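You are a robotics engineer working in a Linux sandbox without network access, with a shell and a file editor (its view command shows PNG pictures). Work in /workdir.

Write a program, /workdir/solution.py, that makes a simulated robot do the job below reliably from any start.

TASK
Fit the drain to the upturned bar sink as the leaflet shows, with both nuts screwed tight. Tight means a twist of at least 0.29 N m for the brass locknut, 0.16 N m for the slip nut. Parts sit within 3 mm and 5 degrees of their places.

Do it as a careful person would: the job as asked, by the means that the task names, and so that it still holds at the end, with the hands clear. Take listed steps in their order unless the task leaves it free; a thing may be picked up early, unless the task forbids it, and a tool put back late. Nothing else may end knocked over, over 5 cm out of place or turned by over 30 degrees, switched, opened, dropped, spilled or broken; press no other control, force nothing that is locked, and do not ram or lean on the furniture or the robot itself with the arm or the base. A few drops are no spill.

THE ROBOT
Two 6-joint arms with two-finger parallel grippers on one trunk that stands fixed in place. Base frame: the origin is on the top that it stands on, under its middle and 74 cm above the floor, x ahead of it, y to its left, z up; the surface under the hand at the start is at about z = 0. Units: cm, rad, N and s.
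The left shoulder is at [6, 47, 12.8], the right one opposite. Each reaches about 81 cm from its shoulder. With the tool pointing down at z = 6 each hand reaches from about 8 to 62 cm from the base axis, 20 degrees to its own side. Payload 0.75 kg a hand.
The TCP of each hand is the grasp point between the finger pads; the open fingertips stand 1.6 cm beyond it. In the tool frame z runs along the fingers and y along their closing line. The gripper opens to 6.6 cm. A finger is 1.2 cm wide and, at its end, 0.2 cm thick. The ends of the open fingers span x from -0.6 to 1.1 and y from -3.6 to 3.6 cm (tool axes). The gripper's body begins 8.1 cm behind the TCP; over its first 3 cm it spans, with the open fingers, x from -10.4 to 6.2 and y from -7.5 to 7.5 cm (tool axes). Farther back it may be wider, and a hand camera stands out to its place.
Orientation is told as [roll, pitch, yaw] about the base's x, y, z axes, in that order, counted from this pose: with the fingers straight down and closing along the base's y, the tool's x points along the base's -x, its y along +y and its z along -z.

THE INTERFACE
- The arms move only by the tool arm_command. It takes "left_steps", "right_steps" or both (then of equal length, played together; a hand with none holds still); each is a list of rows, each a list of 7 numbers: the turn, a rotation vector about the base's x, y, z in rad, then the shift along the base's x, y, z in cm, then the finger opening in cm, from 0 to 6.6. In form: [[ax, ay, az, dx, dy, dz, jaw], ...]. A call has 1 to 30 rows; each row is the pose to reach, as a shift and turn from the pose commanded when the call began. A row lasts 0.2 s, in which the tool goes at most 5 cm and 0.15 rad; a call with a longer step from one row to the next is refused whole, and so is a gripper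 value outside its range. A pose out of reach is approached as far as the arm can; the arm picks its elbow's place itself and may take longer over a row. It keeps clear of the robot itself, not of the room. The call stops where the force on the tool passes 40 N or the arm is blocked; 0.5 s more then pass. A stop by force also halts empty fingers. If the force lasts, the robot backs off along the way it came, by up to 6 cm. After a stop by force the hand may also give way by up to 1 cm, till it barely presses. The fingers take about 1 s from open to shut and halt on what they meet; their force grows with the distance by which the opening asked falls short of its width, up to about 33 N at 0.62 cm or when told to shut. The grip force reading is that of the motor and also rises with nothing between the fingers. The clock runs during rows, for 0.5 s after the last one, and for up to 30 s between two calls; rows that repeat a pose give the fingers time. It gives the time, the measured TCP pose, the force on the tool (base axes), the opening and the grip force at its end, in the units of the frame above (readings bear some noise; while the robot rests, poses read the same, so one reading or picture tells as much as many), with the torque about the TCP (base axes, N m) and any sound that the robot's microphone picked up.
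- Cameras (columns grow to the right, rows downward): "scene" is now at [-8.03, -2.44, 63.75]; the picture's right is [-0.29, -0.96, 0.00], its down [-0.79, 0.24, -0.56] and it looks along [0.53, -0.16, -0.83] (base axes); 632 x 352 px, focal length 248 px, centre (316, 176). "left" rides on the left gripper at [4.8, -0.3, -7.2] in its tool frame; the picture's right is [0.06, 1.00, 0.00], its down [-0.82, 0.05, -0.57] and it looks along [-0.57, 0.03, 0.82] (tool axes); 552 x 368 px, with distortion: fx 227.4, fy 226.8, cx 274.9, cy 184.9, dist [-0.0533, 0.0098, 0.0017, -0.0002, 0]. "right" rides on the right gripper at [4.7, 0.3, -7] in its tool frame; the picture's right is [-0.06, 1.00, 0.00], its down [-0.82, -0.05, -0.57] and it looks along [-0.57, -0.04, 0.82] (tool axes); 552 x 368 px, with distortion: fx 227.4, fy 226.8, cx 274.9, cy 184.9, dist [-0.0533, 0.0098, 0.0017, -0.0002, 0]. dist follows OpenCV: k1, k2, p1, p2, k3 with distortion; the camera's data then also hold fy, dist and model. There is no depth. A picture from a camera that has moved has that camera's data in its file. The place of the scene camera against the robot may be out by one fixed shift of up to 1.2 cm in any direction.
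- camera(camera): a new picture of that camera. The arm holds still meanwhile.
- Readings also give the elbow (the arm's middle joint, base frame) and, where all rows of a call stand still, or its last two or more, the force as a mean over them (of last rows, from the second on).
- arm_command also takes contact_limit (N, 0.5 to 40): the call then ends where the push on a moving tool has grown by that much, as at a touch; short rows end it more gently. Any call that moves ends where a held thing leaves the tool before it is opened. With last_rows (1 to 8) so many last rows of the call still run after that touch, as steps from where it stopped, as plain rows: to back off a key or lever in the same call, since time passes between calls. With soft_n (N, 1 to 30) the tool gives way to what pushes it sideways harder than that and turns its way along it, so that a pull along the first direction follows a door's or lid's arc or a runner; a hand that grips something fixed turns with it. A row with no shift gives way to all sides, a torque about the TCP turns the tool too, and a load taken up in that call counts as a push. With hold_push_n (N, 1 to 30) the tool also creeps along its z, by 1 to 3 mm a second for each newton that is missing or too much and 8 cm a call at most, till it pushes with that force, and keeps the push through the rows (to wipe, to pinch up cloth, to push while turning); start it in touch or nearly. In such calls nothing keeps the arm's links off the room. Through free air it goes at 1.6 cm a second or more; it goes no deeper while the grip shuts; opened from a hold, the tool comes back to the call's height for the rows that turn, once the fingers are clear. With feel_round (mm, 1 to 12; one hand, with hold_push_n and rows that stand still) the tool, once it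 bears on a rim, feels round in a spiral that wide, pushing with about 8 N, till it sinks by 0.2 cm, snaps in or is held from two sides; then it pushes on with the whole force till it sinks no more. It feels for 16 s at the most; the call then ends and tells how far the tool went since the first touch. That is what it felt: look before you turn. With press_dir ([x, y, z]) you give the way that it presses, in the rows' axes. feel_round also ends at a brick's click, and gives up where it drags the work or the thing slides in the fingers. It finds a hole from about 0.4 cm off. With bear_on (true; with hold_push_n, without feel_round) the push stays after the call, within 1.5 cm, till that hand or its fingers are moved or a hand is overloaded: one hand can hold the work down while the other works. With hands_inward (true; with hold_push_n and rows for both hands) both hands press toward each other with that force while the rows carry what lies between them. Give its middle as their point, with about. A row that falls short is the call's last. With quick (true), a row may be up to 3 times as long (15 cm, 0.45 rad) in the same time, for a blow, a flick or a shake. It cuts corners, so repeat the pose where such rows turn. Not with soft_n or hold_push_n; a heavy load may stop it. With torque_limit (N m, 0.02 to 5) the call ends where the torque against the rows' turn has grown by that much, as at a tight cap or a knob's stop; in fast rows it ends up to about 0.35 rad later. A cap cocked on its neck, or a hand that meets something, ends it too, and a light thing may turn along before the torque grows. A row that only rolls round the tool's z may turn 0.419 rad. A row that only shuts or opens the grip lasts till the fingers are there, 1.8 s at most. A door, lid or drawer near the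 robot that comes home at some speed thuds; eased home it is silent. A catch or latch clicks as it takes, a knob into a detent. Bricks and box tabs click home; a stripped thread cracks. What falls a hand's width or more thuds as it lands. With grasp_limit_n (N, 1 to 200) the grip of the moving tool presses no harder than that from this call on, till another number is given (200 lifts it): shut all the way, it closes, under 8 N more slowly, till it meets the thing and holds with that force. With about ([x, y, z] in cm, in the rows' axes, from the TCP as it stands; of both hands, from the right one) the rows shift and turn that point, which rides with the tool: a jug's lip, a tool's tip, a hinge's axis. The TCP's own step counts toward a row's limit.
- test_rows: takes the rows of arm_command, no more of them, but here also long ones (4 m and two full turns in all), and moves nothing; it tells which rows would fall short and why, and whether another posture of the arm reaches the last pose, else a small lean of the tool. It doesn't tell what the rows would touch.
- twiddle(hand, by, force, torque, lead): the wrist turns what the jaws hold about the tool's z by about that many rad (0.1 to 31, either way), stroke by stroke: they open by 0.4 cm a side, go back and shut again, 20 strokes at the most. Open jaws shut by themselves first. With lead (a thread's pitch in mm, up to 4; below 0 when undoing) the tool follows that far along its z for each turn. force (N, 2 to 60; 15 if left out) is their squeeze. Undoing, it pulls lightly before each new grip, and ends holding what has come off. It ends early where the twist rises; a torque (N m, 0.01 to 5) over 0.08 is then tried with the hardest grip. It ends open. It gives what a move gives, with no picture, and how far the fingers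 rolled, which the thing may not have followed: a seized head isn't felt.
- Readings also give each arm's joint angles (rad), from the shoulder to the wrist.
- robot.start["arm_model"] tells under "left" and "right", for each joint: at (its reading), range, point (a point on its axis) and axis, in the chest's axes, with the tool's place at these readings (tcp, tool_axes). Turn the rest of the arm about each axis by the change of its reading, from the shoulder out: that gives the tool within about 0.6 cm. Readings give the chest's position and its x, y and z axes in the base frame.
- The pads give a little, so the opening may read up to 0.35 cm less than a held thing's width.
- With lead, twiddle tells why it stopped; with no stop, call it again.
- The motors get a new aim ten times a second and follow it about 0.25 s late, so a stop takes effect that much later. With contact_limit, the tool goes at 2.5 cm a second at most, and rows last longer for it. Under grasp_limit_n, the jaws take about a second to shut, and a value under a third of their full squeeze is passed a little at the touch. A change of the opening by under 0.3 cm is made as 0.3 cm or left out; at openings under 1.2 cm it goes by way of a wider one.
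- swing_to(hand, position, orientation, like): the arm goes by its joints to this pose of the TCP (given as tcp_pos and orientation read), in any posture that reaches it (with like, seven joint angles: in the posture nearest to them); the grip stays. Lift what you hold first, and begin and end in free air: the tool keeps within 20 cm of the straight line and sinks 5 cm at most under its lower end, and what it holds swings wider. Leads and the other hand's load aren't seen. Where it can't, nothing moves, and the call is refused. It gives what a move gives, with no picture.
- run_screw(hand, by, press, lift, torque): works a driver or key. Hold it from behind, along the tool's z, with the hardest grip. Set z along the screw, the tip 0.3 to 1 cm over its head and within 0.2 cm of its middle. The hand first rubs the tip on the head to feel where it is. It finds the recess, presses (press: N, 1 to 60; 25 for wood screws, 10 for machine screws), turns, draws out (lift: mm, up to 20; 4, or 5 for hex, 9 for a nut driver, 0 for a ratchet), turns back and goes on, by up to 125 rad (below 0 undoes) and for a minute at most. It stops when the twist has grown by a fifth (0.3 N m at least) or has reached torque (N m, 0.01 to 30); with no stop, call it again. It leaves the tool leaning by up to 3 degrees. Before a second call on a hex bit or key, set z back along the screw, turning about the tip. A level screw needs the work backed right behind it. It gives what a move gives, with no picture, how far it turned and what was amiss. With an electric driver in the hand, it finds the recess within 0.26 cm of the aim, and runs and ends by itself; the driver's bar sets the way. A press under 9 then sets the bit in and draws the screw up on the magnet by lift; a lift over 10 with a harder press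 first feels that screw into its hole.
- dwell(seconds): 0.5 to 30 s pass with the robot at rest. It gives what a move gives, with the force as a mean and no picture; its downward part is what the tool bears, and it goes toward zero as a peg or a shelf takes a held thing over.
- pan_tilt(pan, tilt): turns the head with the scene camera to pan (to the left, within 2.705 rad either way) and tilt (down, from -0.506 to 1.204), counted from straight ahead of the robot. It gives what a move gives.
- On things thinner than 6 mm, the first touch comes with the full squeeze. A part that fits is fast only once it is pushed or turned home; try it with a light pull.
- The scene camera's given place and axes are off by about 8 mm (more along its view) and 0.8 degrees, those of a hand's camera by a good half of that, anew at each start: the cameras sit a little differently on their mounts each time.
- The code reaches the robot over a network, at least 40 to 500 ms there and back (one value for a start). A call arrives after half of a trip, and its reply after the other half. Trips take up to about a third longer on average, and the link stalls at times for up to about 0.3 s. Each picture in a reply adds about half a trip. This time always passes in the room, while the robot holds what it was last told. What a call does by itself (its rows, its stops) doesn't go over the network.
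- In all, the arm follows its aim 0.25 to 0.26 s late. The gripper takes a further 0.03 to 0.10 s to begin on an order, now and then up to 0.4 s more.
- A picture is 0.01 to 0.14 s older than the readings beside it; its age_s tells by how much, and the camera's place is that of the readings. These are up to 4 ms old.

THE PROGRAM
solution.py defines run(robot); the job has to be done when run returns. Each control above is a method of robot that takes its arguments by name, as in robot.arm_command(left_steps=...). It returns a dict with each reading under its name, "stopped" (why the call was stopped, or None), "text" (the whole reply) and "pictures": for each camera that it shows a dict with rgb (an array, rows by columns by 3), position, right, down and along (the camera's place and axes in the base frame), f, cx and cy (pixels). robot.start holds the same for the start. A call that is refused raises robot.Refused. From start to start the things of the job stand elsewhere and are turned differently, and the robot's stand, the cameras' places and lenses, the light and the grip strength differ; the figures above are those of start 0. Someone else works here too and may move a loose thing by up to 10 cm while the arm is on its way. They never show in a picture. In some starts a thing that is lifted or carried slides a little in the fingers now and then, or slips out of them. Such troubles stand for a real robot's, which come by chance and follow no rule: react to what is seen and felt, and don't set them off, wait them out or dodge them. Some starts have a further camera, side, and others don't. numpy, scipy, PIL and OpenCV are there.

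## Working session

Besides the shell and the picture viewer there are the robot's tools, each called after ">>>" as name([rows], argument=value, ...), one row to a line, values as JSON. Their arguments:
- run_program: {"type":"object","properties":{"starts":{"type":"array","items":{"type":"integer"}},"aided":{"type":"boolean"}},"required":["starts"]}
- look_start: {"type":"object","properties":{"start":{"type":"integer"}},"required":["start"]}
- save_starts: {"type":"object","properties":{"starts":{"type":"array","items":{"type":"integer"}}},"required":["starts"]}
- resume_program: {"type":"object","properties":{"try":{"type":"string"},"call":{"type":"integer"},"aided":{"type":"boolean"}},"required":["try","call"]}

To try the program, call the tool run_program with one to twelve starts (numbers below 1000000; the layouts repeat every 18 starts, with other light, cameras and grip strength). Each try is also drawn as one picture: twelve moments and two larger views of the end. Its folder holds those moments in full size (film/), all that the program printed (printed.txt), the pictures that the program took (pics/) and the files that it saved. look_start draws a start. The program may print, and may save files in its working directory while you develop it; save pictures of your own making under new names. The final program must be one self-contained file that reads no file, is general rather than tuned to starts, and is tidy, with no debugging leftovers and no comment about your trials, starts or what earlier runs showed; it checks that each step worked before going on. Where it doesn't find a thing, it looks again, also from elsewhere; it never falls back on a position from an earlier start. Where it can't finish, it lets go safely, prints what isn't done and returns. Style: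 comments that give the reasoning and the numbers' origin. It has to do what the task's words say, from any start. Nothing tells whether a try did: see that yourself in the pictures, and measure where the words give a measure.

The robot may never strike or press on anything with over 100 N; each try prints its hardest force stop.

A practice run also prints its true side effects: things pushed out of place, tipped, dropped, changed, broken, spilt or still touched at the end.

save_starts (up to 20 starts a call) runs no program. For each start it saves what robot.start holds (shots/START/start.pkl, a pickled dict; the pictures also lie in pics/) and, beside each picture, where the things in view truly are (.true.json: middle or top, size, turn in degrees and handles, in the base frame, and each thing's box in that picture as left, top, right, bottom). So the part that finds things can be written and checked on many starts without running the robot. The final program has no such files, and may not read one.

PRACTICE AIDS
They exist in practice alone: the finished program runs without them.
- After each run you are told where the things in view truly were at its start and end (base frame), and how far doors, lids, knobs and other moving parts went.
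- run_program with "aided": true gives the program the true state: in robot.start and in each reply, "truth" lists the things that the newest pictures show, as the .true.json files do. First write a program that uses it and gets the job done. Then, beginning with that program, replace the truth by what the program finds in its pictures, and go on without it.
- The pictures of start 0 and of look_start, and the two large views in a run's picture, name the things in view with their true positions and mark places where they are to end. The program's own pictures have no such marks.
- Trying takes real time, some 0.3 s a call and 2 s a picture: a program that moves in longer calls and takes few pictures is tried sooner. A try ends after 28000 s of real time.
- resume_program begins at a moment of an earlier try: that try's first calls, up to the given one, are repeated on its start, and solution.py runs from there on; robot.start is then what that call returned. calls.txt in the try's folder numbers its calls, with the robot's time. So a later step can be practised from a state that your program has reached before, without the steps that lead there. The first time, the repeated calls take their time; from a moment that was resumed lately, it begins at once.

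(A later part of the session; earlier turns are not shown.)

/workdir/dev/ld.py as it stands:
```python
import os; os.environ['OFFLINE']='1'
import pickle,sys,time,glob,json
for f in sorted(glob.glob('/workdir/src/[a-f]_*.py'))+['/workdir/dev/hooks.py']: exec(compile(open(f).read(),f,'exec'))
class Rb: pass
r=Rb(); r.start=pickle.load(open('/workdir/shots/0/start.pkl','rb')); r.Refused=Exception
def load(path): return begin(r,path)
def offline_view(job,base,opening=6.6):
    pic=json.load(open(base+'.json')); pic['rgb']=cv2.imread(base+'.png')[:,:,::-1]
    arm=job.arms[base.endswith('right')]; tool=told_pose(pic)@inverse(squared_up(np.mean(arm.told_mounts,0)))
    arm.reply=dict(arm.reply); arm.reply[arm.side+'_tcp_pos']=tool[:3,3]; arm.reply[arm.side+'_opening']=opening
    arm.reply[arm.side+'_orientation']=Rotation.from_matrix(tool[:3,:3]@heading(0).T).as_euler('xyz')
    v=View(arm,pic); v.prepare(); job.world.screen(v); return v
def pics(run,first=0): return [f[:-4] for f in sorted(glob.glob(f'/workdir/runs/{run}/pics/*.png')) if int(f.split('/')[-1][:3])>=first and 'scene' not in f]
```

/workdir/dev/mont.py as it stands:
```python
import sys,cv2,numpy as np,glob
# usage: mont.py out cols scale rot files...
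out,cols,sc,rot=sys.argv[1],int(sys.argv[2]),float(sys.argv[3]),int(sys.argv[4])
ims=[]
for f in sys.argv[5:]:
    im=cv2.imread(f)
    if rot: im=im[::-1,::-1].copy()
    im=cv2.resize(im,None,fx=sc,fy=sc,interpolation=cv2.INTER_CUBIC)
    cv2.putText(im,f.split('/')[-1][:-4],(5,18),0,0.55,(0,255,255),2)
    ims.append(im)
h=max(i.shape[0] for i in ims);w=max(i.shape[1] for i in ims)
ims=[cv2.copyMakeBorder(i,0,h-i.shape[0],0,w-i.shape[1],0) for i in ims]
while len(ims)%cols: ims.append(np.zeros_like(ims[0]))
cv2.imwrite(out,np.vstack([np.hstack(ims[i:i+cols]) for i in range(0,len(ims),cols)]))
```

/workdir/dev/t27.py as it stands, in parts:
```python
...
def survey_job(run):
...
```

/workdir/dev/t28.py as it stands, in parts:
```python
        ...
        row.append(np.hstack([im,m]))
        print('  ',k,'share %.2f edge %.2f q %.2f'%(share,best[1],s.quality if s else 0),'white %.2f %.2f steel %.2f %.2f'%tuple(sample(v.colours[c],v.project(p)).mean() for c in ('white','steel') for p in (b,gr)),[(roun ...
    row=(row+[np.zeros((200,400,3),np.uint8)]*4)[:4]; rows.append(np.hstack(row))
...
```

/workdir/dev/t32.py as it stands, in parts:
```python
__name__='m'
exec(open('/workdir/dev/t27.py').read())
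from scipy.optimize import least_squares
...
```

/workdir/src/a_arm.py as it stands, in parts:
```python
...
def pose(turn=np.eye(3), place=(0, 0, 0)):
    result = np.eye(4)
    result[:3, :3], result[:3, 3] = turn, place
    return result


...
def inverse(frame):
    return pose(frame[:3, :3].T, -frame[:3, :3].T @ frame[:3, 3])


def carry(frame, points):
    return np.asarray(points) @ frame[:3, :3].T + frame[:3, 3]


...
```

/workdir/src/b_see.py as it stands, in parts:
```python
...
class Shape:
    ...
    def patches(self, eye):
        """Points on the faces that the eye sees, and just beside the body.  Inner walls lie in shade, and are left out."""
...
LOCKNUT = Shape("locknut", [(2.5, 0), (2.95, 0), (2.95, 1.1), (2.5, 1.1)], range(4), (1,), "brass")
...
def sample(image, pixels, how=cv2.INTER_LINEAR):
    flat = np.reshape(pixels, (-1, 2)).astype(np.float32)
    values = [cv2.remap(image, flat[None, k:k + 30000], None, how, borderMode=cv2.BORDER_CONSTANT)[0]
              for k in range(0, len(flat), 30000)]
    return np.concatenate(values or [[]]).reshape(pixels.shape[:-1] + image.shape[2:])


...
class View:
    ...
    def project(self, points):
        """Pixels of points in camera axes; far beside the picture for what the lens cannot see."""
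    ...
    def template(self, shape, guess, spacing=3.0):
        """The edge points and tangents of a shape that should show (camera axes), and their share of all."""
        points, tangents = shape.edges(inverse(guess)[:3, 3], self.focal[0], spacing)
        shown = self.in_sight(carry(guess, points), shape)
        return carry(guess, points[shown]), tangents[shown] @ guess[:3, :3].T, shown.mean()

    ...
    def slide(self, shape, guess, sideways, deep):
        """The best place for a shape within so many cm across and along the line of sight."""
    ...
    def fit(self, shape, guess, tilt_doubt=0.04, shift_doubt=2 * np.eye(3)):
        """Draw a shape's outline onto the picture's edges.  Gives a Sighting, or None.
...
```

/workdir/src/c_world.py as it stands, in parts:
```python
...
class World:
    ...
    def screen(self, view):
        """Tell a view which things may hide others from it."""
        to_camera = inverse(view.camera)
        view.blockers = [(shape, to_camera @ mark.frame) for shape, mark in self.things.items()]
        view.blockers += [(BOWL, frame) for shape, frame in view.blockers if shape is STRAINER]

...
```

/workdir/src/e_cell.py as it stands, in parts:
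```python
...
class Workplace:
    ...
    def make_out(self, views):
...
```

>>> run_program(starts=[56,58,61,65,67,68], aided=true)

```text
start 56: the program crashed; ended at 259 s after 120 calls; force stops 0; side effects: none; picture: runs/019_start56/film.png
truly, at the start (base frame, cm): rubber gasket middle [17.0, 27.5, 1.8], turned -90.0 degrees; friction ring middle [32.0, 27.5, 1.7], turned -90.0 degrees; pressure cup middle [19.7, -35.9, 2.6], turned 156.0 degrees; sealing washer middle [30.6, -17.2, 0.8], turned -106.0 degrees; flanged tailpiece middle [43.8, -7.3, 4.0], turned 40.0 degrees; brass locknut middle [17.1, -22.8, 0.6], turned 73.0 degrees; slip nut middle [23.7, 40.3, 0.8], turned -77.0 degrees; drain leaflet middle [50.8, 22.9, 13.3], turned -91.0 degrees
truly, at the end (base frame, cm): rubber gasket middle [17.0, 27.5, 1.8], turned -90.0 degrees; friction ring middle [32.0, 27.5, 1.7], turned -90.0 degrees; pressure cup middle [19.7, -35.9, 2.6], turned 156.0 degrees; sealing washer middle [30.6, -17.2, 0.8], turned -106.0 degrees; flanged tailpiece middle [43.8, -7.3, 4.0], turned 40.0 degrees; brass locknut middle [17.1, -22.8, 0.6], turned 73.0 degrees; slip nut middle [23.7, 40.3, 0.8], turned -77.0 degrees; drain leaflet middle [50.8, 22.9, 13.3], turned -91.0 degrees
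Traceback (most recent call last):
  File "solution.py", line 1805, in run
    job.prepare(); report(job); save(job,'0')
    ~~~~~~~~~~~^^
  File "solution.py", line 1461, in prepare
    persist(self.hunt, shape, self.strainer * [1, 1, 0])
    ~~~~~~~^^^^^^^^^^^^^^^^^^^^^^^^^^^^^^^^^^^^^^^^^^^^^
  File "solution.py", line 1441, in persist
    return step(*arguments)
  File "solution.py", line 1304, in hunt
    raise Trouble(f"the {shape.name} is nowhere to be seen")
<run_path>.Trouble: the locknut is nowhere to be seen

start 58: the program ran to its end; ended at 879 s after 489 calls; force stops 0; side effects: none; picture: runs/019_start58/film.png
truly, at the start (base frame, cm): rubber gasket middle [22.0, 32.5, 1.8], turned -90.0 degrees; friction ring middle [37.0, 32.5, 1.7], turned -90.0 degrees; pressure cup middle [45.0, -19.8, 2.6], turned -42.0 degrees; sealing washer middle [21.5, -28.5, 0.8], turned -119.0 degrees; flanged tailpiece middle [32.5, -28.6, 4.0], turned -166.0 degrees; brass locknut middle [4.1, -10.0, 0.6], turned -54.0 degrees; slip nut middle [27.3, 49.8, 0.8], turned 137.0 degrees; drain leaflet middle [55.9, 39.7, 13.3], turned -90.0 degrees
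truly, at the end (base frame, cm): friction ring middle [27.5, 5.0, 11.7], turned 28.0 degrees; pressure cup middle [27.4, 5.0, 14.4], turned -13.0 degrees; flanged tailpiece middle [27.6, 5.0, 24.2], turned -126.0 degrees; brass locknut middle [27.5, 5.0, 17.5], turned -151.0 degrees; slip nut middle [27.5, 5.0, 20.1], turned 74.0 degrees; drain leaflet middle [55.9, 39.7, 13.3], turned -90.0 degrees
ALL DONE

start 61: the program ran to its end; ended at 809 s after 493 calls; force stops 0; side effects: none; picture: runs/019_start61/film.png
truly, at the start (base frame, cm): rubber gasket middle [22.0, 37.5, 1.8], turned -90.0 degrees; friction ring middle [37.0, 37.5, 1.7], turned -90.0 degrees; pressure cup middle [30.4, -20.8, 2.6], turned 50.0 degrees; sealing washer middle [47.2, 2.7, 0.8], turned 31.0 degrees; flanged tailpiece middle [16.9, -12.4, 4.0], turned 7.0 degrees; slip nut middle [35.9, 58.5, 0.8], turned 119.0 degrees; drain leaflet middle [54.5, 34.9, 13.3], turned -89.0 degrees
truly, at the end (base frame, cm): friction ring middle [27.6, 10.1, 11.7], turned -154.0 degrees; pressure cup middle [27.5, 10.0, 14.4], turned 39.0 degrees; flanged tailpiece middle [27.5, 10.0, 24.2], turned -60.0 degrees; brass locknut middle [27.5, 10.0, 17.5], turned -48.0 degrees; slip nut middle [27.5, 10.0, 20.1], turned -72.0 degrees; drain leaflet middle [54.5, 34.9, 13.3], turned -89.0 degrees
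ALL DONE

start 65: the program ran to its end; ended at 962 s after 495 calls; force stops 0; side effects: none; picture: runs/019_start65/film.png
truly, at the start (base frame, cm): rubber gasket middle [27.0, 22.5, 1.8], turned -90.0 degrees; friction ring middle [42.0, 22.5, 1.7], turned -90.0 degrees; pressure cup middle [50.3, -29.3, 2.6], turned 32.0 degrees; sealing washer middle [48.3, -46.7, 0.8], turned 79.0 degrees; flanged tailpiece middle [22.5, -26.1, 4.0], turned 33.0 degrees; brass locknut middle [30.9, -29.4, 0.6], turned -89.0 degrees; slip nut middle [43.7, 41.2, 0.8], turned 132.0 degrees
truly, at the end (base frame, cm): rubber gasket middle [32.5, -5.1, 11.4], turned -103.0 degrees; friction ring middle [32.6, -5.0, 11.7], turned -118.0 degrees; pressure cup middle [32.6, -5.1, 14.4], turned 29.0 degrees; flanged tailpiece middle [32.5, -5.0, 24.3], turned 53.0 degrees; brass locknut middle [32.5, -5.0, 17.5], turned -93.0 degrees; slip nut middle [32.5, -5.0, 20.1], turned 50.0 degrees; drain leaflet middle [61.6, 28.8, 13.3], turned -86.0 degrees
ALL DONE

start 67: the program ran to its end; ended at 829 s after 486 calls; force stops 0; side effects: none; picture: runs/019_start67/film.png
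truly, at the start (base frame, cm): rubber gasket middle [17.0, 32.5, 1.8], turned -90.0 degrees; friction ring middle [32.0, 32.5, 1.7], turned -90.0 degrees; pressure cup middle [30.2, -32.4, 2.6], turned -158.0 degrees; sealing washer middle [18.2, -23.0, 0.8], turned -99.0 degrees; flanged tailpiece middle [36.1, -14.4, 4.0], turned -117.0 degrees; brass locknut middle [6.5, -31.3, 0.6], turned -107.0 degrees; slip nut middle [19.9, 50.4, 0.8], turned -9.0 degrees; drain leaflet middle [50.1, 31.8, 13.3], turned -91.0 degrees
truly, at the end (base frame, cm): rubber gasket middle [22.5, 5.1, 11.4], turned 111.0 degrees; friction ring middle [22.6, 5.0, 11.7], turned 10.0 degrees; pressure cup middle [22.5, 5.0, 14.4], turned -116.0 degrees; flanged tailpiece middle [22.5, 5.0, 24.3], turned -84.0 degrees; brass locknut middle [22.5, 5.0, 17.5], turned 99.0 degrees; slip nut middle [22.5, 5.0, 20.1], turned 173.0 degrees; drain leaflet middle [50.1, 31.8, 13.3], turned -91.0 degrees
ALL DONE

start 68: the program ran to its end; ended at 701 s after 381 calls; force stops 0; side effects: none; picture: runs/019_start68/film.png
truly, at the start (base frame, cm): rubber gasket middle [22.0, 27.5, 1.8], turned -90.0 degrees; friction ring middle [37.0, 27.5, 1.7], turned -90.0 degrees; pressure cup middle [45.9, -23.2, 2.6], turned 176.0 degrees; flanged tailpiece middle [32.0, -42.4, 4.0], turned 81.0 degrees; brass locknut middle [23.7, -24.7, 0.6], turned 92.0 degrees; slip nut middle [26.2, 46.9, 0.8], turned -48.0 degrees; drain leaflet middle [54.9, 33.7, 13.3], turned -88.0 degrees
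truly, at the end (base frame, cm): rubber gasket middle [27.4, 0.0, 11.4], turned 155.0 degrees; friction ring middle [27.5, -0.1, 11.7], turned 58.0 degrees; pressure cup middle [27.4, -0.1, 14.4], turned -158.0 degrees; sealing washer middle [1.3, -24.4, 0.8], turned -15.0 degrees; flanged tailpiece middle [32.9, -47.1, 4.0], turned 82.0 degrees; brass locknut middle [27.5, 0.0, 17.5], turned 98.0 degrees; slip nut middle [26.2, 46.9, 0.8], turned -48.0 degrees; drain leaflet middle [54.9, 33.7, 13.3], turned -88.0 degrees
Going at it again: the left arm was stopped on its way (stopped in row 11 (left hand): the held thing left the tool; the commanded pose is now the measured one).
TROUBLE the locknut is not to be seen on its thread
```

```bash
cd /workdir; head -c 3500 runs/019_start56/log.txt | cut -c1-260; echo; for s in 58 61 65 67 68; do echo == $s; grep "KNOCK\|DROP\|MISHAP\|SABOT\|spot\|ends\|TROUBLE\|not seen\|True$" runs/019_start$s/log.txt | grep -v "seat .*True\|axis" | cut -c1-200; done
```

```text
  [c3 6s] aim left [-0.86   4.716 -0.21   0.575  0.661 -4.25 ] [ 5.846  7.435 -8.411  2.318  4.402  2.978] [0. 0. 0. 0. 0. 0.]
  [c6 11s] aim right [ 1.529 -2.271  5.477 -0.821 -1.05   1.364] [  4.308   7.463 -11.68    2.444   2.804   4.865] [0. 0. 0. 0. 0. 0.]
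  [c48 156s] gather slip nut 3.334 [24.893 41.713  0.   ]
  [c48 156s] gather friction ring 3.191 [33.81  27.943  1.6  ]
  [c48 156s] gather tailpiece 2.773 [44.848 -7.425  0.   ]
  [c48 156s] gather rubber gasket 1.136 [18.492 28.114  1.6  ]
  [c48 156s] gather sealing washer 0.765 [ 32.507 -19.837   0.   ]
  [c48 156s] gather pressure cup 0.615 [ 20.917 -37.869   0.   ]
  [c48 156s] gather strainer 0.439 [23.84  -0.408 19.96 ]
  [c56 208s] study right 4
  [c65 230s] study left 4
  [c67 234s] spot locknut []
  [c70 243s] spot locknut []
  [c72 248s] spot locknut []
  [c75 258s] spot locknut []
  [c77 264s] spot locknut []
  [c80 281s] spot locknut []
  [c83 293s] spot locknut [(0.03, False, array([61.913, -9.441,  0.   ]), array([0., 0., 1.]))]
  [c86 301s] spot locknut []
  [c88 308s] spot locknut []
  [c91 324s] spot locknut []
  [c94 337s] spot locknut []
  [c97 347s] spot locknut []
  [c100 359s] spot locknut []
  [c103 373s] spot locknut []
  [c105 381s] spot locknut []
  [c108 388s] spot locknut []
  [c111 394s] spot locknut []
  [c114 400s] spot locknut []
  [c117 409s] spot locknut []
  [c120 419s] spot locknut []

== 58
  [c69 256s] KNOCKED
  [c71 264s] spot tailpiece [(0.65, False, array([ 34.441, -32.665,  -0.   ]), array([0., 0., 1.])), (0.01, True, array([ 65.862, -60.82 ,   2.052]), array([-0.952, -0.306, -0.012])), (-0.06, True, ar
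  [c89 309s] DROPPED rubber gasket [-0.078 -2.5    0.   ] 3
  [c108 357s] DROPPED friction ring [-0.461 -0.966  0.   ] 4
  [c128 408s] DROPPED sealing washer [ 0.198 -0.97   0.   ] 4
  [c131 424s] spot rubber gasket [(0.74, False, array([21.608, 30.082,  1.6  ]), array([0., 0., 1.])), (0.74, False, array([21.611, 30.085,  1.6  ]), array([0., 0., 1.])), (0.7, False, array([21.609, 
  [c164 535s] spot friction ring [(0.79, False, array([35.853, 31.584,  1.6  ]), array([0., 0., 1.])), (0.73, False, array([35.852, 31.581,  1.6  ]), array([0., 0., 1.])), (0.71, False, array([35.85 ,
  [c338 1026s] spot sealing washer [(0.24, False, array([ 20.531, -29.721,   0.   ]), array([0., 0., 1.])), (0.21, True, array([ 20.401, -29.561,   0.95 ]), array([ 0.418, -0.505,  0.755]))]
  [c340 1032s] spot sealing washer [(0.31, True, array([ 20.489, -29.538,   0.803]), array([ 0.15 , -0.533,  0.833])), (0.31, False, array([ 20.53 , -29.665,   0.   ]), array([0., 0., 1.])), (0.1, Tru
  [c340 1033s] plan sealing washer [ 20.489 -29.538   0.803] right 0.142 0.6 -0.0 5.5 True
  [c342 1043s] ends [(np.float64(0.6363636363636364), array([ 0.156, -0.225,  0.962]))]
== 61
  [c69 231s] KNOCKED
  [c71 239s] spot tailpiece [(0.46, False, array([ 11.716, -12.707,   0.   ]), array([0., 0., 1.])), (0.1, False, array([16.207, -2.576,  0.   ]), array([0., 0., 1.])), (0.07, True, array([ 9.042, -9.
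  [c84 281s] DROPPED rubber gasket [-0.552  2.5    0.   ] 3
  [c97 316s] DROPPED friction ring [0.529 0.593 0.   ] 4
  [c120 365s] DROPPED sealing washer [ 0.015 -0.965  0.   ] 4
  [c123 378s] spot rubber gasket [(0.55, True, array([21.425, 39.599,  1.436]), array([-0.081,  0.245,  0.966])), (0.54, True, array([21.423, 39.59 ,  1.406]), array([-0.076,  0.244,  0.967])), (0.53,
  [c123 379s] plan rubber gasket [21.425 39.599  1.436] left 0.571 -0.1 -2.269 2.6 True
  [c125 387s] ends [(np.float64(0.8881987577639752), array([-0.093,  0.25 ,  0.964]))]
  [c136 408s] held not seen
  [c138 423s] held not seen
  [c142 433s] held not seen
  [c148 448s] held not seen
  [c154 466s] spot friction ring [(0.8, False, array([37.343, 37.713,  1.6  ]), array([0., 0., 1.])), (0.78, False, array([37.341, 37.713,  1.6  ]), array([0., 0., 1.])), (0.77, False, array([37.337, 
  [c340 935s] spot sealing washer [(0.63, False, array([46.449,  0.451,  0.   ]), array([0., 0., 1.])), (0.21, True, array([46.572,  0.209,  1.029]), array([-0.304,  0.641,  0.704])), (0.15, True, arr
  [c423 1137s] held not seen
== 65
  [c71 248s] KNOCKED
  [c73 256s] spot tailpiece [(0.02, False, array([ -8.997, -35.921,   0.   ]), array([0., 0., 1.])), (0.01, True, array([ 45.256, -19.281,   2.593]), array([-0.995,  0.05 , -0.091])), (-0.01, True, ar
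  [c75 266s] spot tailpiece [(0.05, False, array([ 25.823, -20.269,   0.   ]), array([0., 0., 1.])), (-0.03, True, array([ -7.89 , -14.525,   2.048]), array([ 0.042, -0.998,  0.046])), (-0.05, True, a
  [c77 274s] spot tailpiece [(0.11, True, array([ -7.717, -65.569,   2.05 ]), array([0.013, 1.   , 0.006])), (0.09, False, array([ 22.22 , -17.307,   0.   ]), array([0., 0., 1.])), (0.08, True, array(
  [c79 282s] spot tailpiece [(0.06, False, array([55.645, 10.28 ,  0.   ]), array([0., 0., 1.])), (0.01, True, array([ 22.065, -20.702,   2.041]), array([0.021, 0.995, 0.094])), (0.01, True, array([ 2
  [c81 291s] spot tailpiece [(0.13, True, array([19.545,  5.452,  2.399]), array([ 0.998, -0.006, -0.066])), (0.1, True, array([ 21.91 , -11.291,   2.568]), array([-0.004, -0.996, -0.088])), (0.1, Tru
  [c83 305s] spot tailpiece [(0.03, False, array([ 24.417, -17.496,  -0.   ]), array([0., 0., 1.])), (0.02, False, array([ 25.536, -18.146,   0.   ]), array([0., 0., 1.])), (-0.03, True, array([ 25.08
  [c86 318s] spot tailpiece [(0.14, True, array([ 26.407, -33.363,   2.61 ]), array([-0.003,  0.996, -0.094])), (0.09, True, array([20.139,  0.32 ,  3.374]), array([ 0.973, -0.121, -0.195])), (0.07, T
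  [c89 332s] spot tailpiece [(0.04, False, array([ -8.937, -65.37 ,   0.   ]), array([0., 0., 1.])), (0.01, False, array([ -4.405, -62.93 ,   0.   ]), array([0., 0., 1.])), (-0.03, True, array([ -9.21
  [c91 341s] spot tailpiece [(0.04, False, array([ 43.306, -17.844,   0.   ]), array([0., 0., 1.])), (0.0, True, array([57.661, 12.849,  2.38 ]), array([-0.8  , -0.597, -0.064])), (-0.0, True, array([
  [c93 351s] spot tailpiece [(0.05, False, array([55.494, 10.609,  0.   ]), array([0., 0., 1.])), (0.02, True, array([-7.827, 15.448,  2.047]), array([0.054, 0.997, 0.058])), (-0.0, False, array([67.1
  [c95 359s] spot tailpiece [(0.1, True, array([ 43.416, -17.883,   2.083]), array([ 0.01 ,  1.   , -0.025])), (0.09, False, array([58.17 , 22.242,  0.   ]), array([0., 0., 1.])), (-0.01, True, array(
  [c98 372s] spot tailpiece [(0.07, True, array([20.197,  8.174,  2.051]), array([ 1.   ,  0.016, -0.003])), (0.06, False, array([53.707, 39.48 ,  0.   ]), array([0., 0., 1.])), (0.04, True, array([52
  [c100 383s] spot tailpiece [(0.16, True, array([ 27.037, -39.182,   2.05 ]), array([-0.059,  0.998,  0.01 ])), (0.12, True, array([19.517,  8.268,  2.439]), array([ 0.997, -0.008, -0.071])), (0.09, 
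  [c102 395s] spot tailpiece [(0.06, False, array([ 24.988, -34.934,   0.   ]), array([0., 0., 1.])), (0.04, True, array([55.002,  7.997,  2.037]), array([0.053, 0.992, 0.114])), (0.02, True, array([ 
  [c104 405s] spot tailpiece [(0.05, True, array([55.338, 21.309,  2.048]), array([ 0.053, -0.998,  0.042])), (0.04, False, array([54.978, 11.218,  0.   ]), array([0., 0., 1.])), (0.04, True, array([5
  [c106 416s] spot tailpiece [(0.14, True, array([52.504, 41.366,  2.048]), array([-0.102,  0.994,  0.042])), (0.11, False, array([66.746, 50.035,  0.   ]), array([0., 0., 1.])), (0.1, True, array([-7
  [c108 426s] spot tailpiece [(0.16, False, array([55.964,  9.919,  0.   ]), array([0., 0., 1.])), (0.14, True, array([52.355, 42.664,  2.169]), array([ 0.093, -0.995, -0.036])), (0.09, False, array([
  [c110 439s] spot tailpiece [(0.02, True, array([53.181,  7.106,  2.671]), array([ 0.418,  0.903, -0.102])), (0.02, True, array([55.857,  7.947,  2.053]), array([-0.034,  0.999, -0.016])), (0.02, Tru
  [c112 447s] spot tailpiece [(0.06, False, array([66.304, 61.481,  0.   ]), array([0., 0., 1.])), (0.05, False, array([66.162, 61.843,  0.   ]), array([0., 0., 1.])), (0.02, True, array([61.113, 61.3
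  [c114 457s] spot tailpiece [(0.03, True, array([53.582, 26.829,  2.05 ]), array([-0.081,  0.997,  0.01 ])), (-0.02, True, array([56.536, 30.181,  2.058]), array([-0.795,  0.607, -0.022])), (-0.02, T
  [c114 457s] SABOTAGE FAILED the tailpiece is nowhere to be seen
  [c364 1165s] spot tailpiece [(0.6, False, array([ 25.671, -30.603,   0.   ]), array([0., 0., 1.])), (0.07, True, array([ 22.357, -13.46 ,   2.048]), array([-0.051, -0.998,  0.044])), (0.02, False, a
== 67
  [c69 231s] KNOCKED
  [c71 238s] spot tailpiece [(0.68, False, array([ 40.478, -13.592,   0.   ]), array([0., 0., 1.])), (0.13, True, array([43.357, -9.973,  2.034]), array([-0.617, -0.777,  0.125])), (0.09, True, array(
  [c85 280s] DROPPED rubber gasket [-0.489 -2.5    0.   ] 3
  [c102 325s] DROPPED friction ring [-0.837 -0.504  0.   ] 4
  [c123 372s] DROPPED sealing washer [ 0.112 -0.61   0.   ] 4
  [c126 387s] spot rubber gasket [(0.7, True, array([16.261, 30.174,  1.432]), array([-0.073, -0.247,  0.966])), (0.36, True, array([16.259, 30.173,  1.428]), array([-0.072, -0.246,  0.967])), (0.23, 
  [c126 389s] plan rubber gasket [16.261 30.174  1.432] left 1.535 -0.4 2.443 2.6 True
  [c129 406s] ends [(np.float64(0.9590643274853801), array([-0.075, -0.256,  0.964]))]
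  [c156 488s] spot friction ring [(0.84, False, array([30.838, 32.298,  1.6  ]), array([0., 0., 1.])), (0.81, False, array([30.834, 32.293,  1.6  ]), array([0., 0., 1.])), (0.8, False, array([30.838, 
  [c334 961s] spot sealing washer [(0.53, False, array([ 18.601, -22.401,   0.   ]), array([0., 0., 1.])), (0.17, True, array([ 18.387, -22.302,   0.559]), array([ 0.347, -0.169,  0.923])), (0.08, Tru
== 68
  [c71 233s] KNOCKED
  [c73 243s] spot tailpiece [(0.86, False, array([ 32.718, -47.039,   0.   ]), array([0., 0., 1.])), (0.08, False, array([ 16.309, -13.346,   0.   ]), array([0., 0., 1.])), (0.02, True, array([ 15.673
  [c96 304s] DROPPED rubber gasket [ 0.011 -2.5    0.   ] 3
  [c117 351s] DROPPED friction ring [ 0.225 -0.069  0.   ] 4
  [c136 397s] DROPPED sealing washer [-0.178 -0.323  0.   ] 4
  [c139 414s] spot rubber gasket [(0.76, False, array([21.313, 25.002,  1.6  ]), array([0., 0., 1.])), (0.69, False, array([21.313, 25.003,  1.6  ]), array([0., 0., 1.])), (0.56, False, array([21.318,
  [c156 466s] MISHAP the left arm was stopped on its way (stopped in row 11 (left hand): the held thing left the tool; the commanded pose is now the measured one)
  [c161 481s] spot rubber gasket [(0.83, False, array([16.427, 26.799,  0.   ]), array([0., 0., 1.])), (0.67, False, array([16.427, 26.799,  0.   ]), array([0., 0., 1.])), (0.62, False, array([16.423,
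  [c190 571s] spot friction ring [(0.83, False, array([36.873, 27.614,  1.6  ]), array([0., 0., 1.])), (0.83, False, array([36.874, 27.613,  1.6  ]), array([0., 0., 1.])), (0.73, False, array([36.87 ,
  [c380 1121s] TROUBLE the locknut is not to be seen on its thread
```

```bash
cd /workdir; ls runs/019_start68/dbg_3[67]* runs/019_start68/dbg_38* | tr '\n' ' '; grep -A12 "c36[0-9] " runs/019_start68/log.txt | tail -22 | cut -c1-170;  python3 dev/mont.py tmp/m.png 3 0.47 0 runs/019_start56/dbg_067.jpg runs/019_start56/dbg_072.jpg runs/019_start65/dbg_073.jpg runs/019_start68/dbg_374.jpg runs/019_start68/dbg_380.jpg runs/019_start61/dbg_138.jpg
```

```text
  [c360 1049s] turn -0.9 lag 0.013 [ 0.16 -0.25  0.08] [-0.5 -1.6  0. ] [0.035 0.004 0.231] 6.0
  [c361 1053s] turn -0.75 lag 0.01 [ 0.09 -0.32  0.08] [ 1.4  0.7 -0.2] [0.035 0.004 0.231] 6.0
  [c362 1058s] turn -0.6 lag 0.015 [ 0.07 -0.34  0.1 ] [-1.3 -1.  -0.9] [0.035 0.004 0.221] 6.0
      truth c363 brass locknut [27.5, 0.0, 17.5] 0
  [c363 1061s] turn -0.45 lag 0.014 [ 0.11 -0.3   0.07] [-0.7 -1.9  0.5] [0.035 0.004 0.231] 6.0
  [c364 1065s] turn -0.3 lag 0.013 [ 0.04 -0.32  0.08] [-0.5 -1.7  0.2] [0.035 0.004 0.231] 6.0
  [c365 1069s] turn -0.15 lag 0.012 [ 0.   -0.34  0.11] [-1.3 -2.7 -1.2] [0.035 0.004 0.231] 6.0
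  [c366 1074s] turn -0.0 lag 0.015 [-0.04 -0.37  0.1 ] [-1.  -2.5 -0.5] [0.035 0.004 0.231] 6.0
  [c367 1079s] turn 0.15 lag 0.024 [0.01 0.05 0.4 ] [ 1.5 -2.1  0.1] [-0.015 -0.036  0.242] 5.97
  [c368 1082s] turn 0.2 lag 0.014 [0.05 0.02 0.3 ] [1.1 1.9 1.4] [0.016 0.024 0.232] 5.89
  [c369 1085s] turn 0.25 lag 0.017 [-0.01  0.02  0.24] [0.8 1.9 1.5] [0.025 0.024 0.231] 5.89
  [c370 1089s] turn 0.3 lag 0.013 [0.   0.   0.22] [0.9 0.5 0.6] [0.035 0.014 0.232] 5.85
  [c371 1093s] turn 0.35 lag 0.009 [0.01 0.1  0.09] [0.5 2.3 2.3] [0.015 0.004 0.232] 5.78
  [c372 1098s] turn 0.5 lag 0.025 [-0.02  0.04  0.52] [ 0.9 -2.1  0.3] [-0.054 -0.077  0.23 ] 5.74
  [c373 1101s] turn 0.55 lag 0.031 [-0.03  0.01  0.58] [0.8 0.4 1.9] [-0.024 -0.036  0.23 ] 5.78
  [c374 1105s] turn 0.6 lag 0.029 [-0.03  0.02  0.63] [-0.6  0.6  4.3] [-0.095 -0.077  0.211] 5.81
  [c375 1110s] turn 0.65 lag 0.029 [ 0.02 -0.03  0.54] [-1.3 -1.5  0.9] [-0.215 -0.127  0.221] 5.81
  [c377 1115s] turn 0 lag -0.01 [ 0.01  0.   -0.05] [-0.2 -1.5  0.5] [-0.175  0.013  0.273] 6.61
  [c380 1121s] TROUBLE the locknut is not to be seen on its thread
  [c380 1122s] CHECKPOINT troublels: cannot access 'runs/019_start68/dbg_3[67]*': No such file or directory
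ls: cannot access 'runs/019_start68/dbg_38*': No such file or directory
[ WARN:0@0.054] global loadsave.cpp:275 findDecoder imread_('runs/019_start68/dbg_374.jpg'): can't open/read file: check file path/integrity
Traceback (most recent call last):
  File "/workdir/dev/mont.py", line 8, in <module>
    im=cv2.resize(im,None,fx=sc,fy=sc,interpolation=cv2.INTER_CUBIC)
cv2.error: OpenCV(4.12.0) /io/opencv/modules/imgproc/src/resize.cpp:4208: error: (-215:Assertion failed) !ssize.empty() in function 'resize'
```

View /workdir/tmp/m.png

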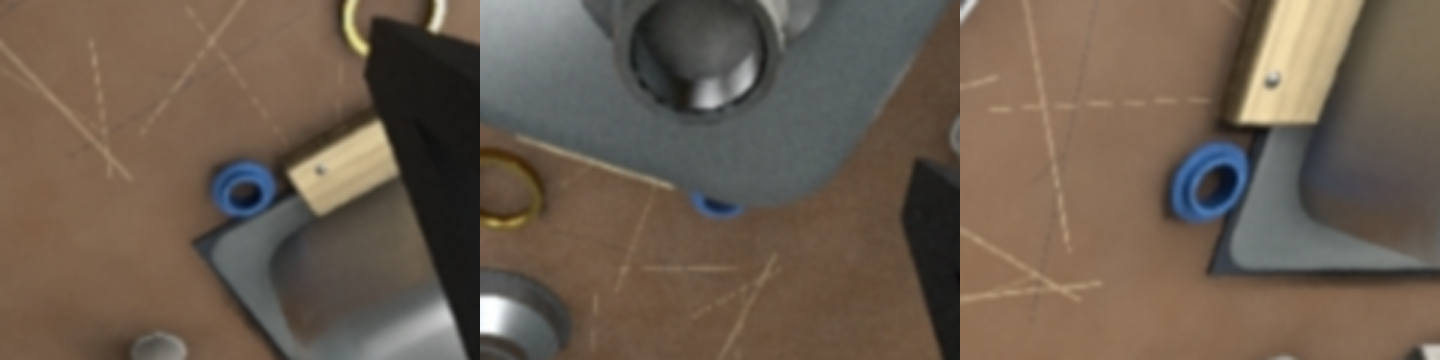

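```bash
cd /workdir; python3 dev/mont.py tmp/m.png 3 0.47 0 runs/019_start56/dbg_067.jpg runs/019_start56/dbg_072.jpg runs/019_start56/dbg_080.jpg runs/019_start65/dbg_073.jpg runs/019_start65/dbg_075.jpg runs/019_start61/dbg_138.jpg
```

```text
(no output)
```

View /workdir/tmp/m.png

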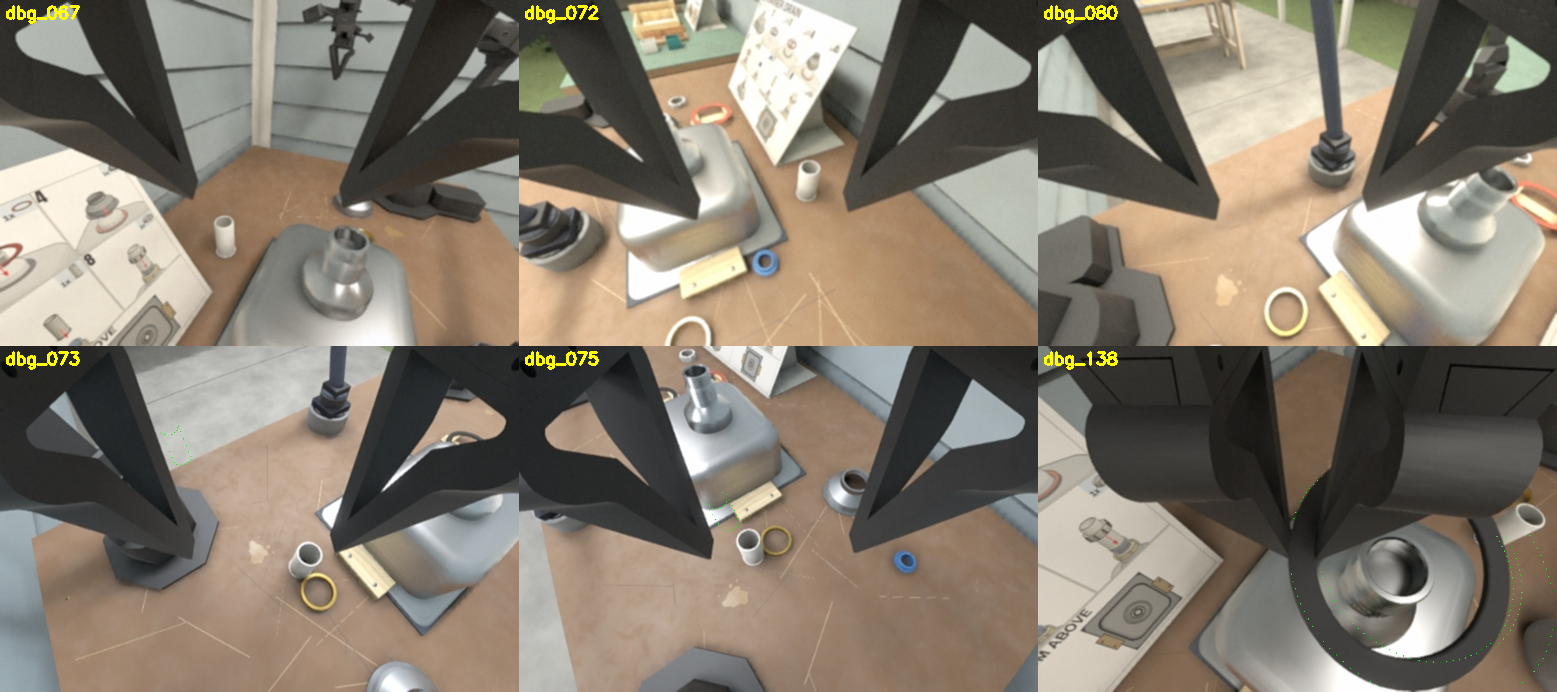

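```bash
cd /workdir; cat > dev/t34.py <<'E'
__name__='m'
exec(open('/workdir/dev/t27.py').read())
job,views,truth=survey_job('019_start56'); job.make_out(views); sh=LOCKNUT; P=truth[sh]; row=[]
for k,v in enumerate(views):
    job.world.screen(v); g=inverse(v.camera)@pose(place=P)
    if g[2,3]<5 or v.template(sh,g)[2]<0.5: continue
    g,sc=v.slide(sh,g,1,1); s=v.fit(sh,g)
    if not s: continue
    g=s.frame; c=v.project(carry(g,0.5*Z)).astype(int); x0,y0=np.clip(c-40,0,[552-80,368-80])
    im=cv2.resize(v.image[y0:y0+80,x0:x0+80,::-1].astype(np.uint8),(240,240),interpolation=cv2.INTER_CUBIC)
    m=cv2.resize((np.dstack([v.colours['white'],v.colours['table'],v.colours['brass']])[y0:y0+80,x0:x0+80]*255).astype(np.uint8),(240,240),interpolation=cv2.INTER_NEAREST)
    b,gr=[carry(g,p) for p in sh.patches(inverse(g)[:3,3])]
    row.append(np.vstack([im,m]))
    print(k,'edge %.2f q %.2f'%(sc,s.quality),'brass %.2f %.2f table %.2f %.2f'%tuple(sample(v.colours[c],v.project(p)).mean() for c in ('brass','table') for p in (b,gr)),np.median(sample(v.image,v.project(b)),0),np.median(sample(v.image,v.project(gr)),0),v.arm.table_tone)
cv2.imwrite('tmp/m.png',np.hstack(row))
E
echo; grep -A14 "plan rubber gasket" runs/019_start61/log.txt | tail -15 | cut -c1-150
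```

```text
  [c123 379s] plan rubber gasket [21.425 39.599  1.436] left 0.571 -0.1 -2.269 2.6 True
  [c125 387s] ends [(np.float64(0.8881987577639752), array([-0.093,  0.25 ,  0.964]))]
  [c134 402s] grip rubber gasket [-0.046  0.01   0.02 ] [-0.115 -0.071 -0.09 ] 1.15 9.6
      truth c135 rubber gasket [20.8, 39.7, 6.9] 27
  [c136 408s] held not seen
      truth c137 rubber gasket [27.6, 10.2, 21.6] 17
  [c138 423s] held not seen
  [c138 423s] axis [27.263  9.694 20.035] [27.202  9.637 19.983] True
      truth c140 rubber gasket [27.4, 10.0, 19.9] 17
  [c141 431s] over [-0.049 -0.011 -0.163]
  [c142 433s] held not seen
  [c143 437s] down -0.2 [ 0.004 -0.039 -0.043] [ 2.3 -3.5  0.6]
      truth c144 rubber gasket [27.5, 10.1, 18.5] 17
  [c144 439s] down -1.0 [ 0.016 -0.037  0.027] [ 2.2 -3.3  1.1]
      truth c145 rubber gasket [27.5, 10.2, 17.6] 16
```

>>> save_starts(starts=[56])

```text
shots/56: start.pkl, pics/000_scene.true.json, pics/000_right.true.json, pics/000_left.true.json
```

```bash
cd /workdir; python3 dev/t34.py; python3 dev/mont.py tmp/m2.png 2 0.6 0 runs/019_start61/dbg_125.jpg runs/019_start61/dbg_136.jpg
```

```text
  [c0 15s] gather slip nut 3.202 [25.005 41.54   0.   ]
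  [c0 15s] gather friction ring 3.144 [33.798 27.89   1.6  ]
  [c0 15s] gather tailpiece 2.622 [44.846 -7.509  0.   ]
  [c0 15s] gather rubber gasket 1.106 [18.428 28.127  1.6  ]
  [c0 15s] gather sealing washer 0.871 [ 32.571 -19.641   0.   ]
  [c0 15s] gather pressure cup 0.628 [ 20.905 -37.846   0.   ]
  [c0 15s] gather strainer 0.421 [24.068 -0.648 19.96 ]
16 edge 0.98 q 1.00 brass 0.22 0.00 table 0.00 0.75 [252.97  251.08  191.109] [157.399 124.056  95.333] [0.236 0.293 4.955]
17 edge 0.95 q 0.95 brass 0.22 0.00 table 0.00 0.92 [237.482 221.397 199.468] [174.221 142.162 105.982] [0.236 0.293 4.955]
18 edge 0.94 q 0.60 brass 0.26 0.01 table 0.01 0.84 [227.321 209.402 186.26 ] [164.36  134.424 102.68 ] [0.236 0.293 4.955]
19 edge 0.93 q 0.97 brass 0.28 0.00 table 0.12 0.96 [230.386 217.258 191.126] [164.47  131.861  99.292] [0.236 0.293 4.955]
```

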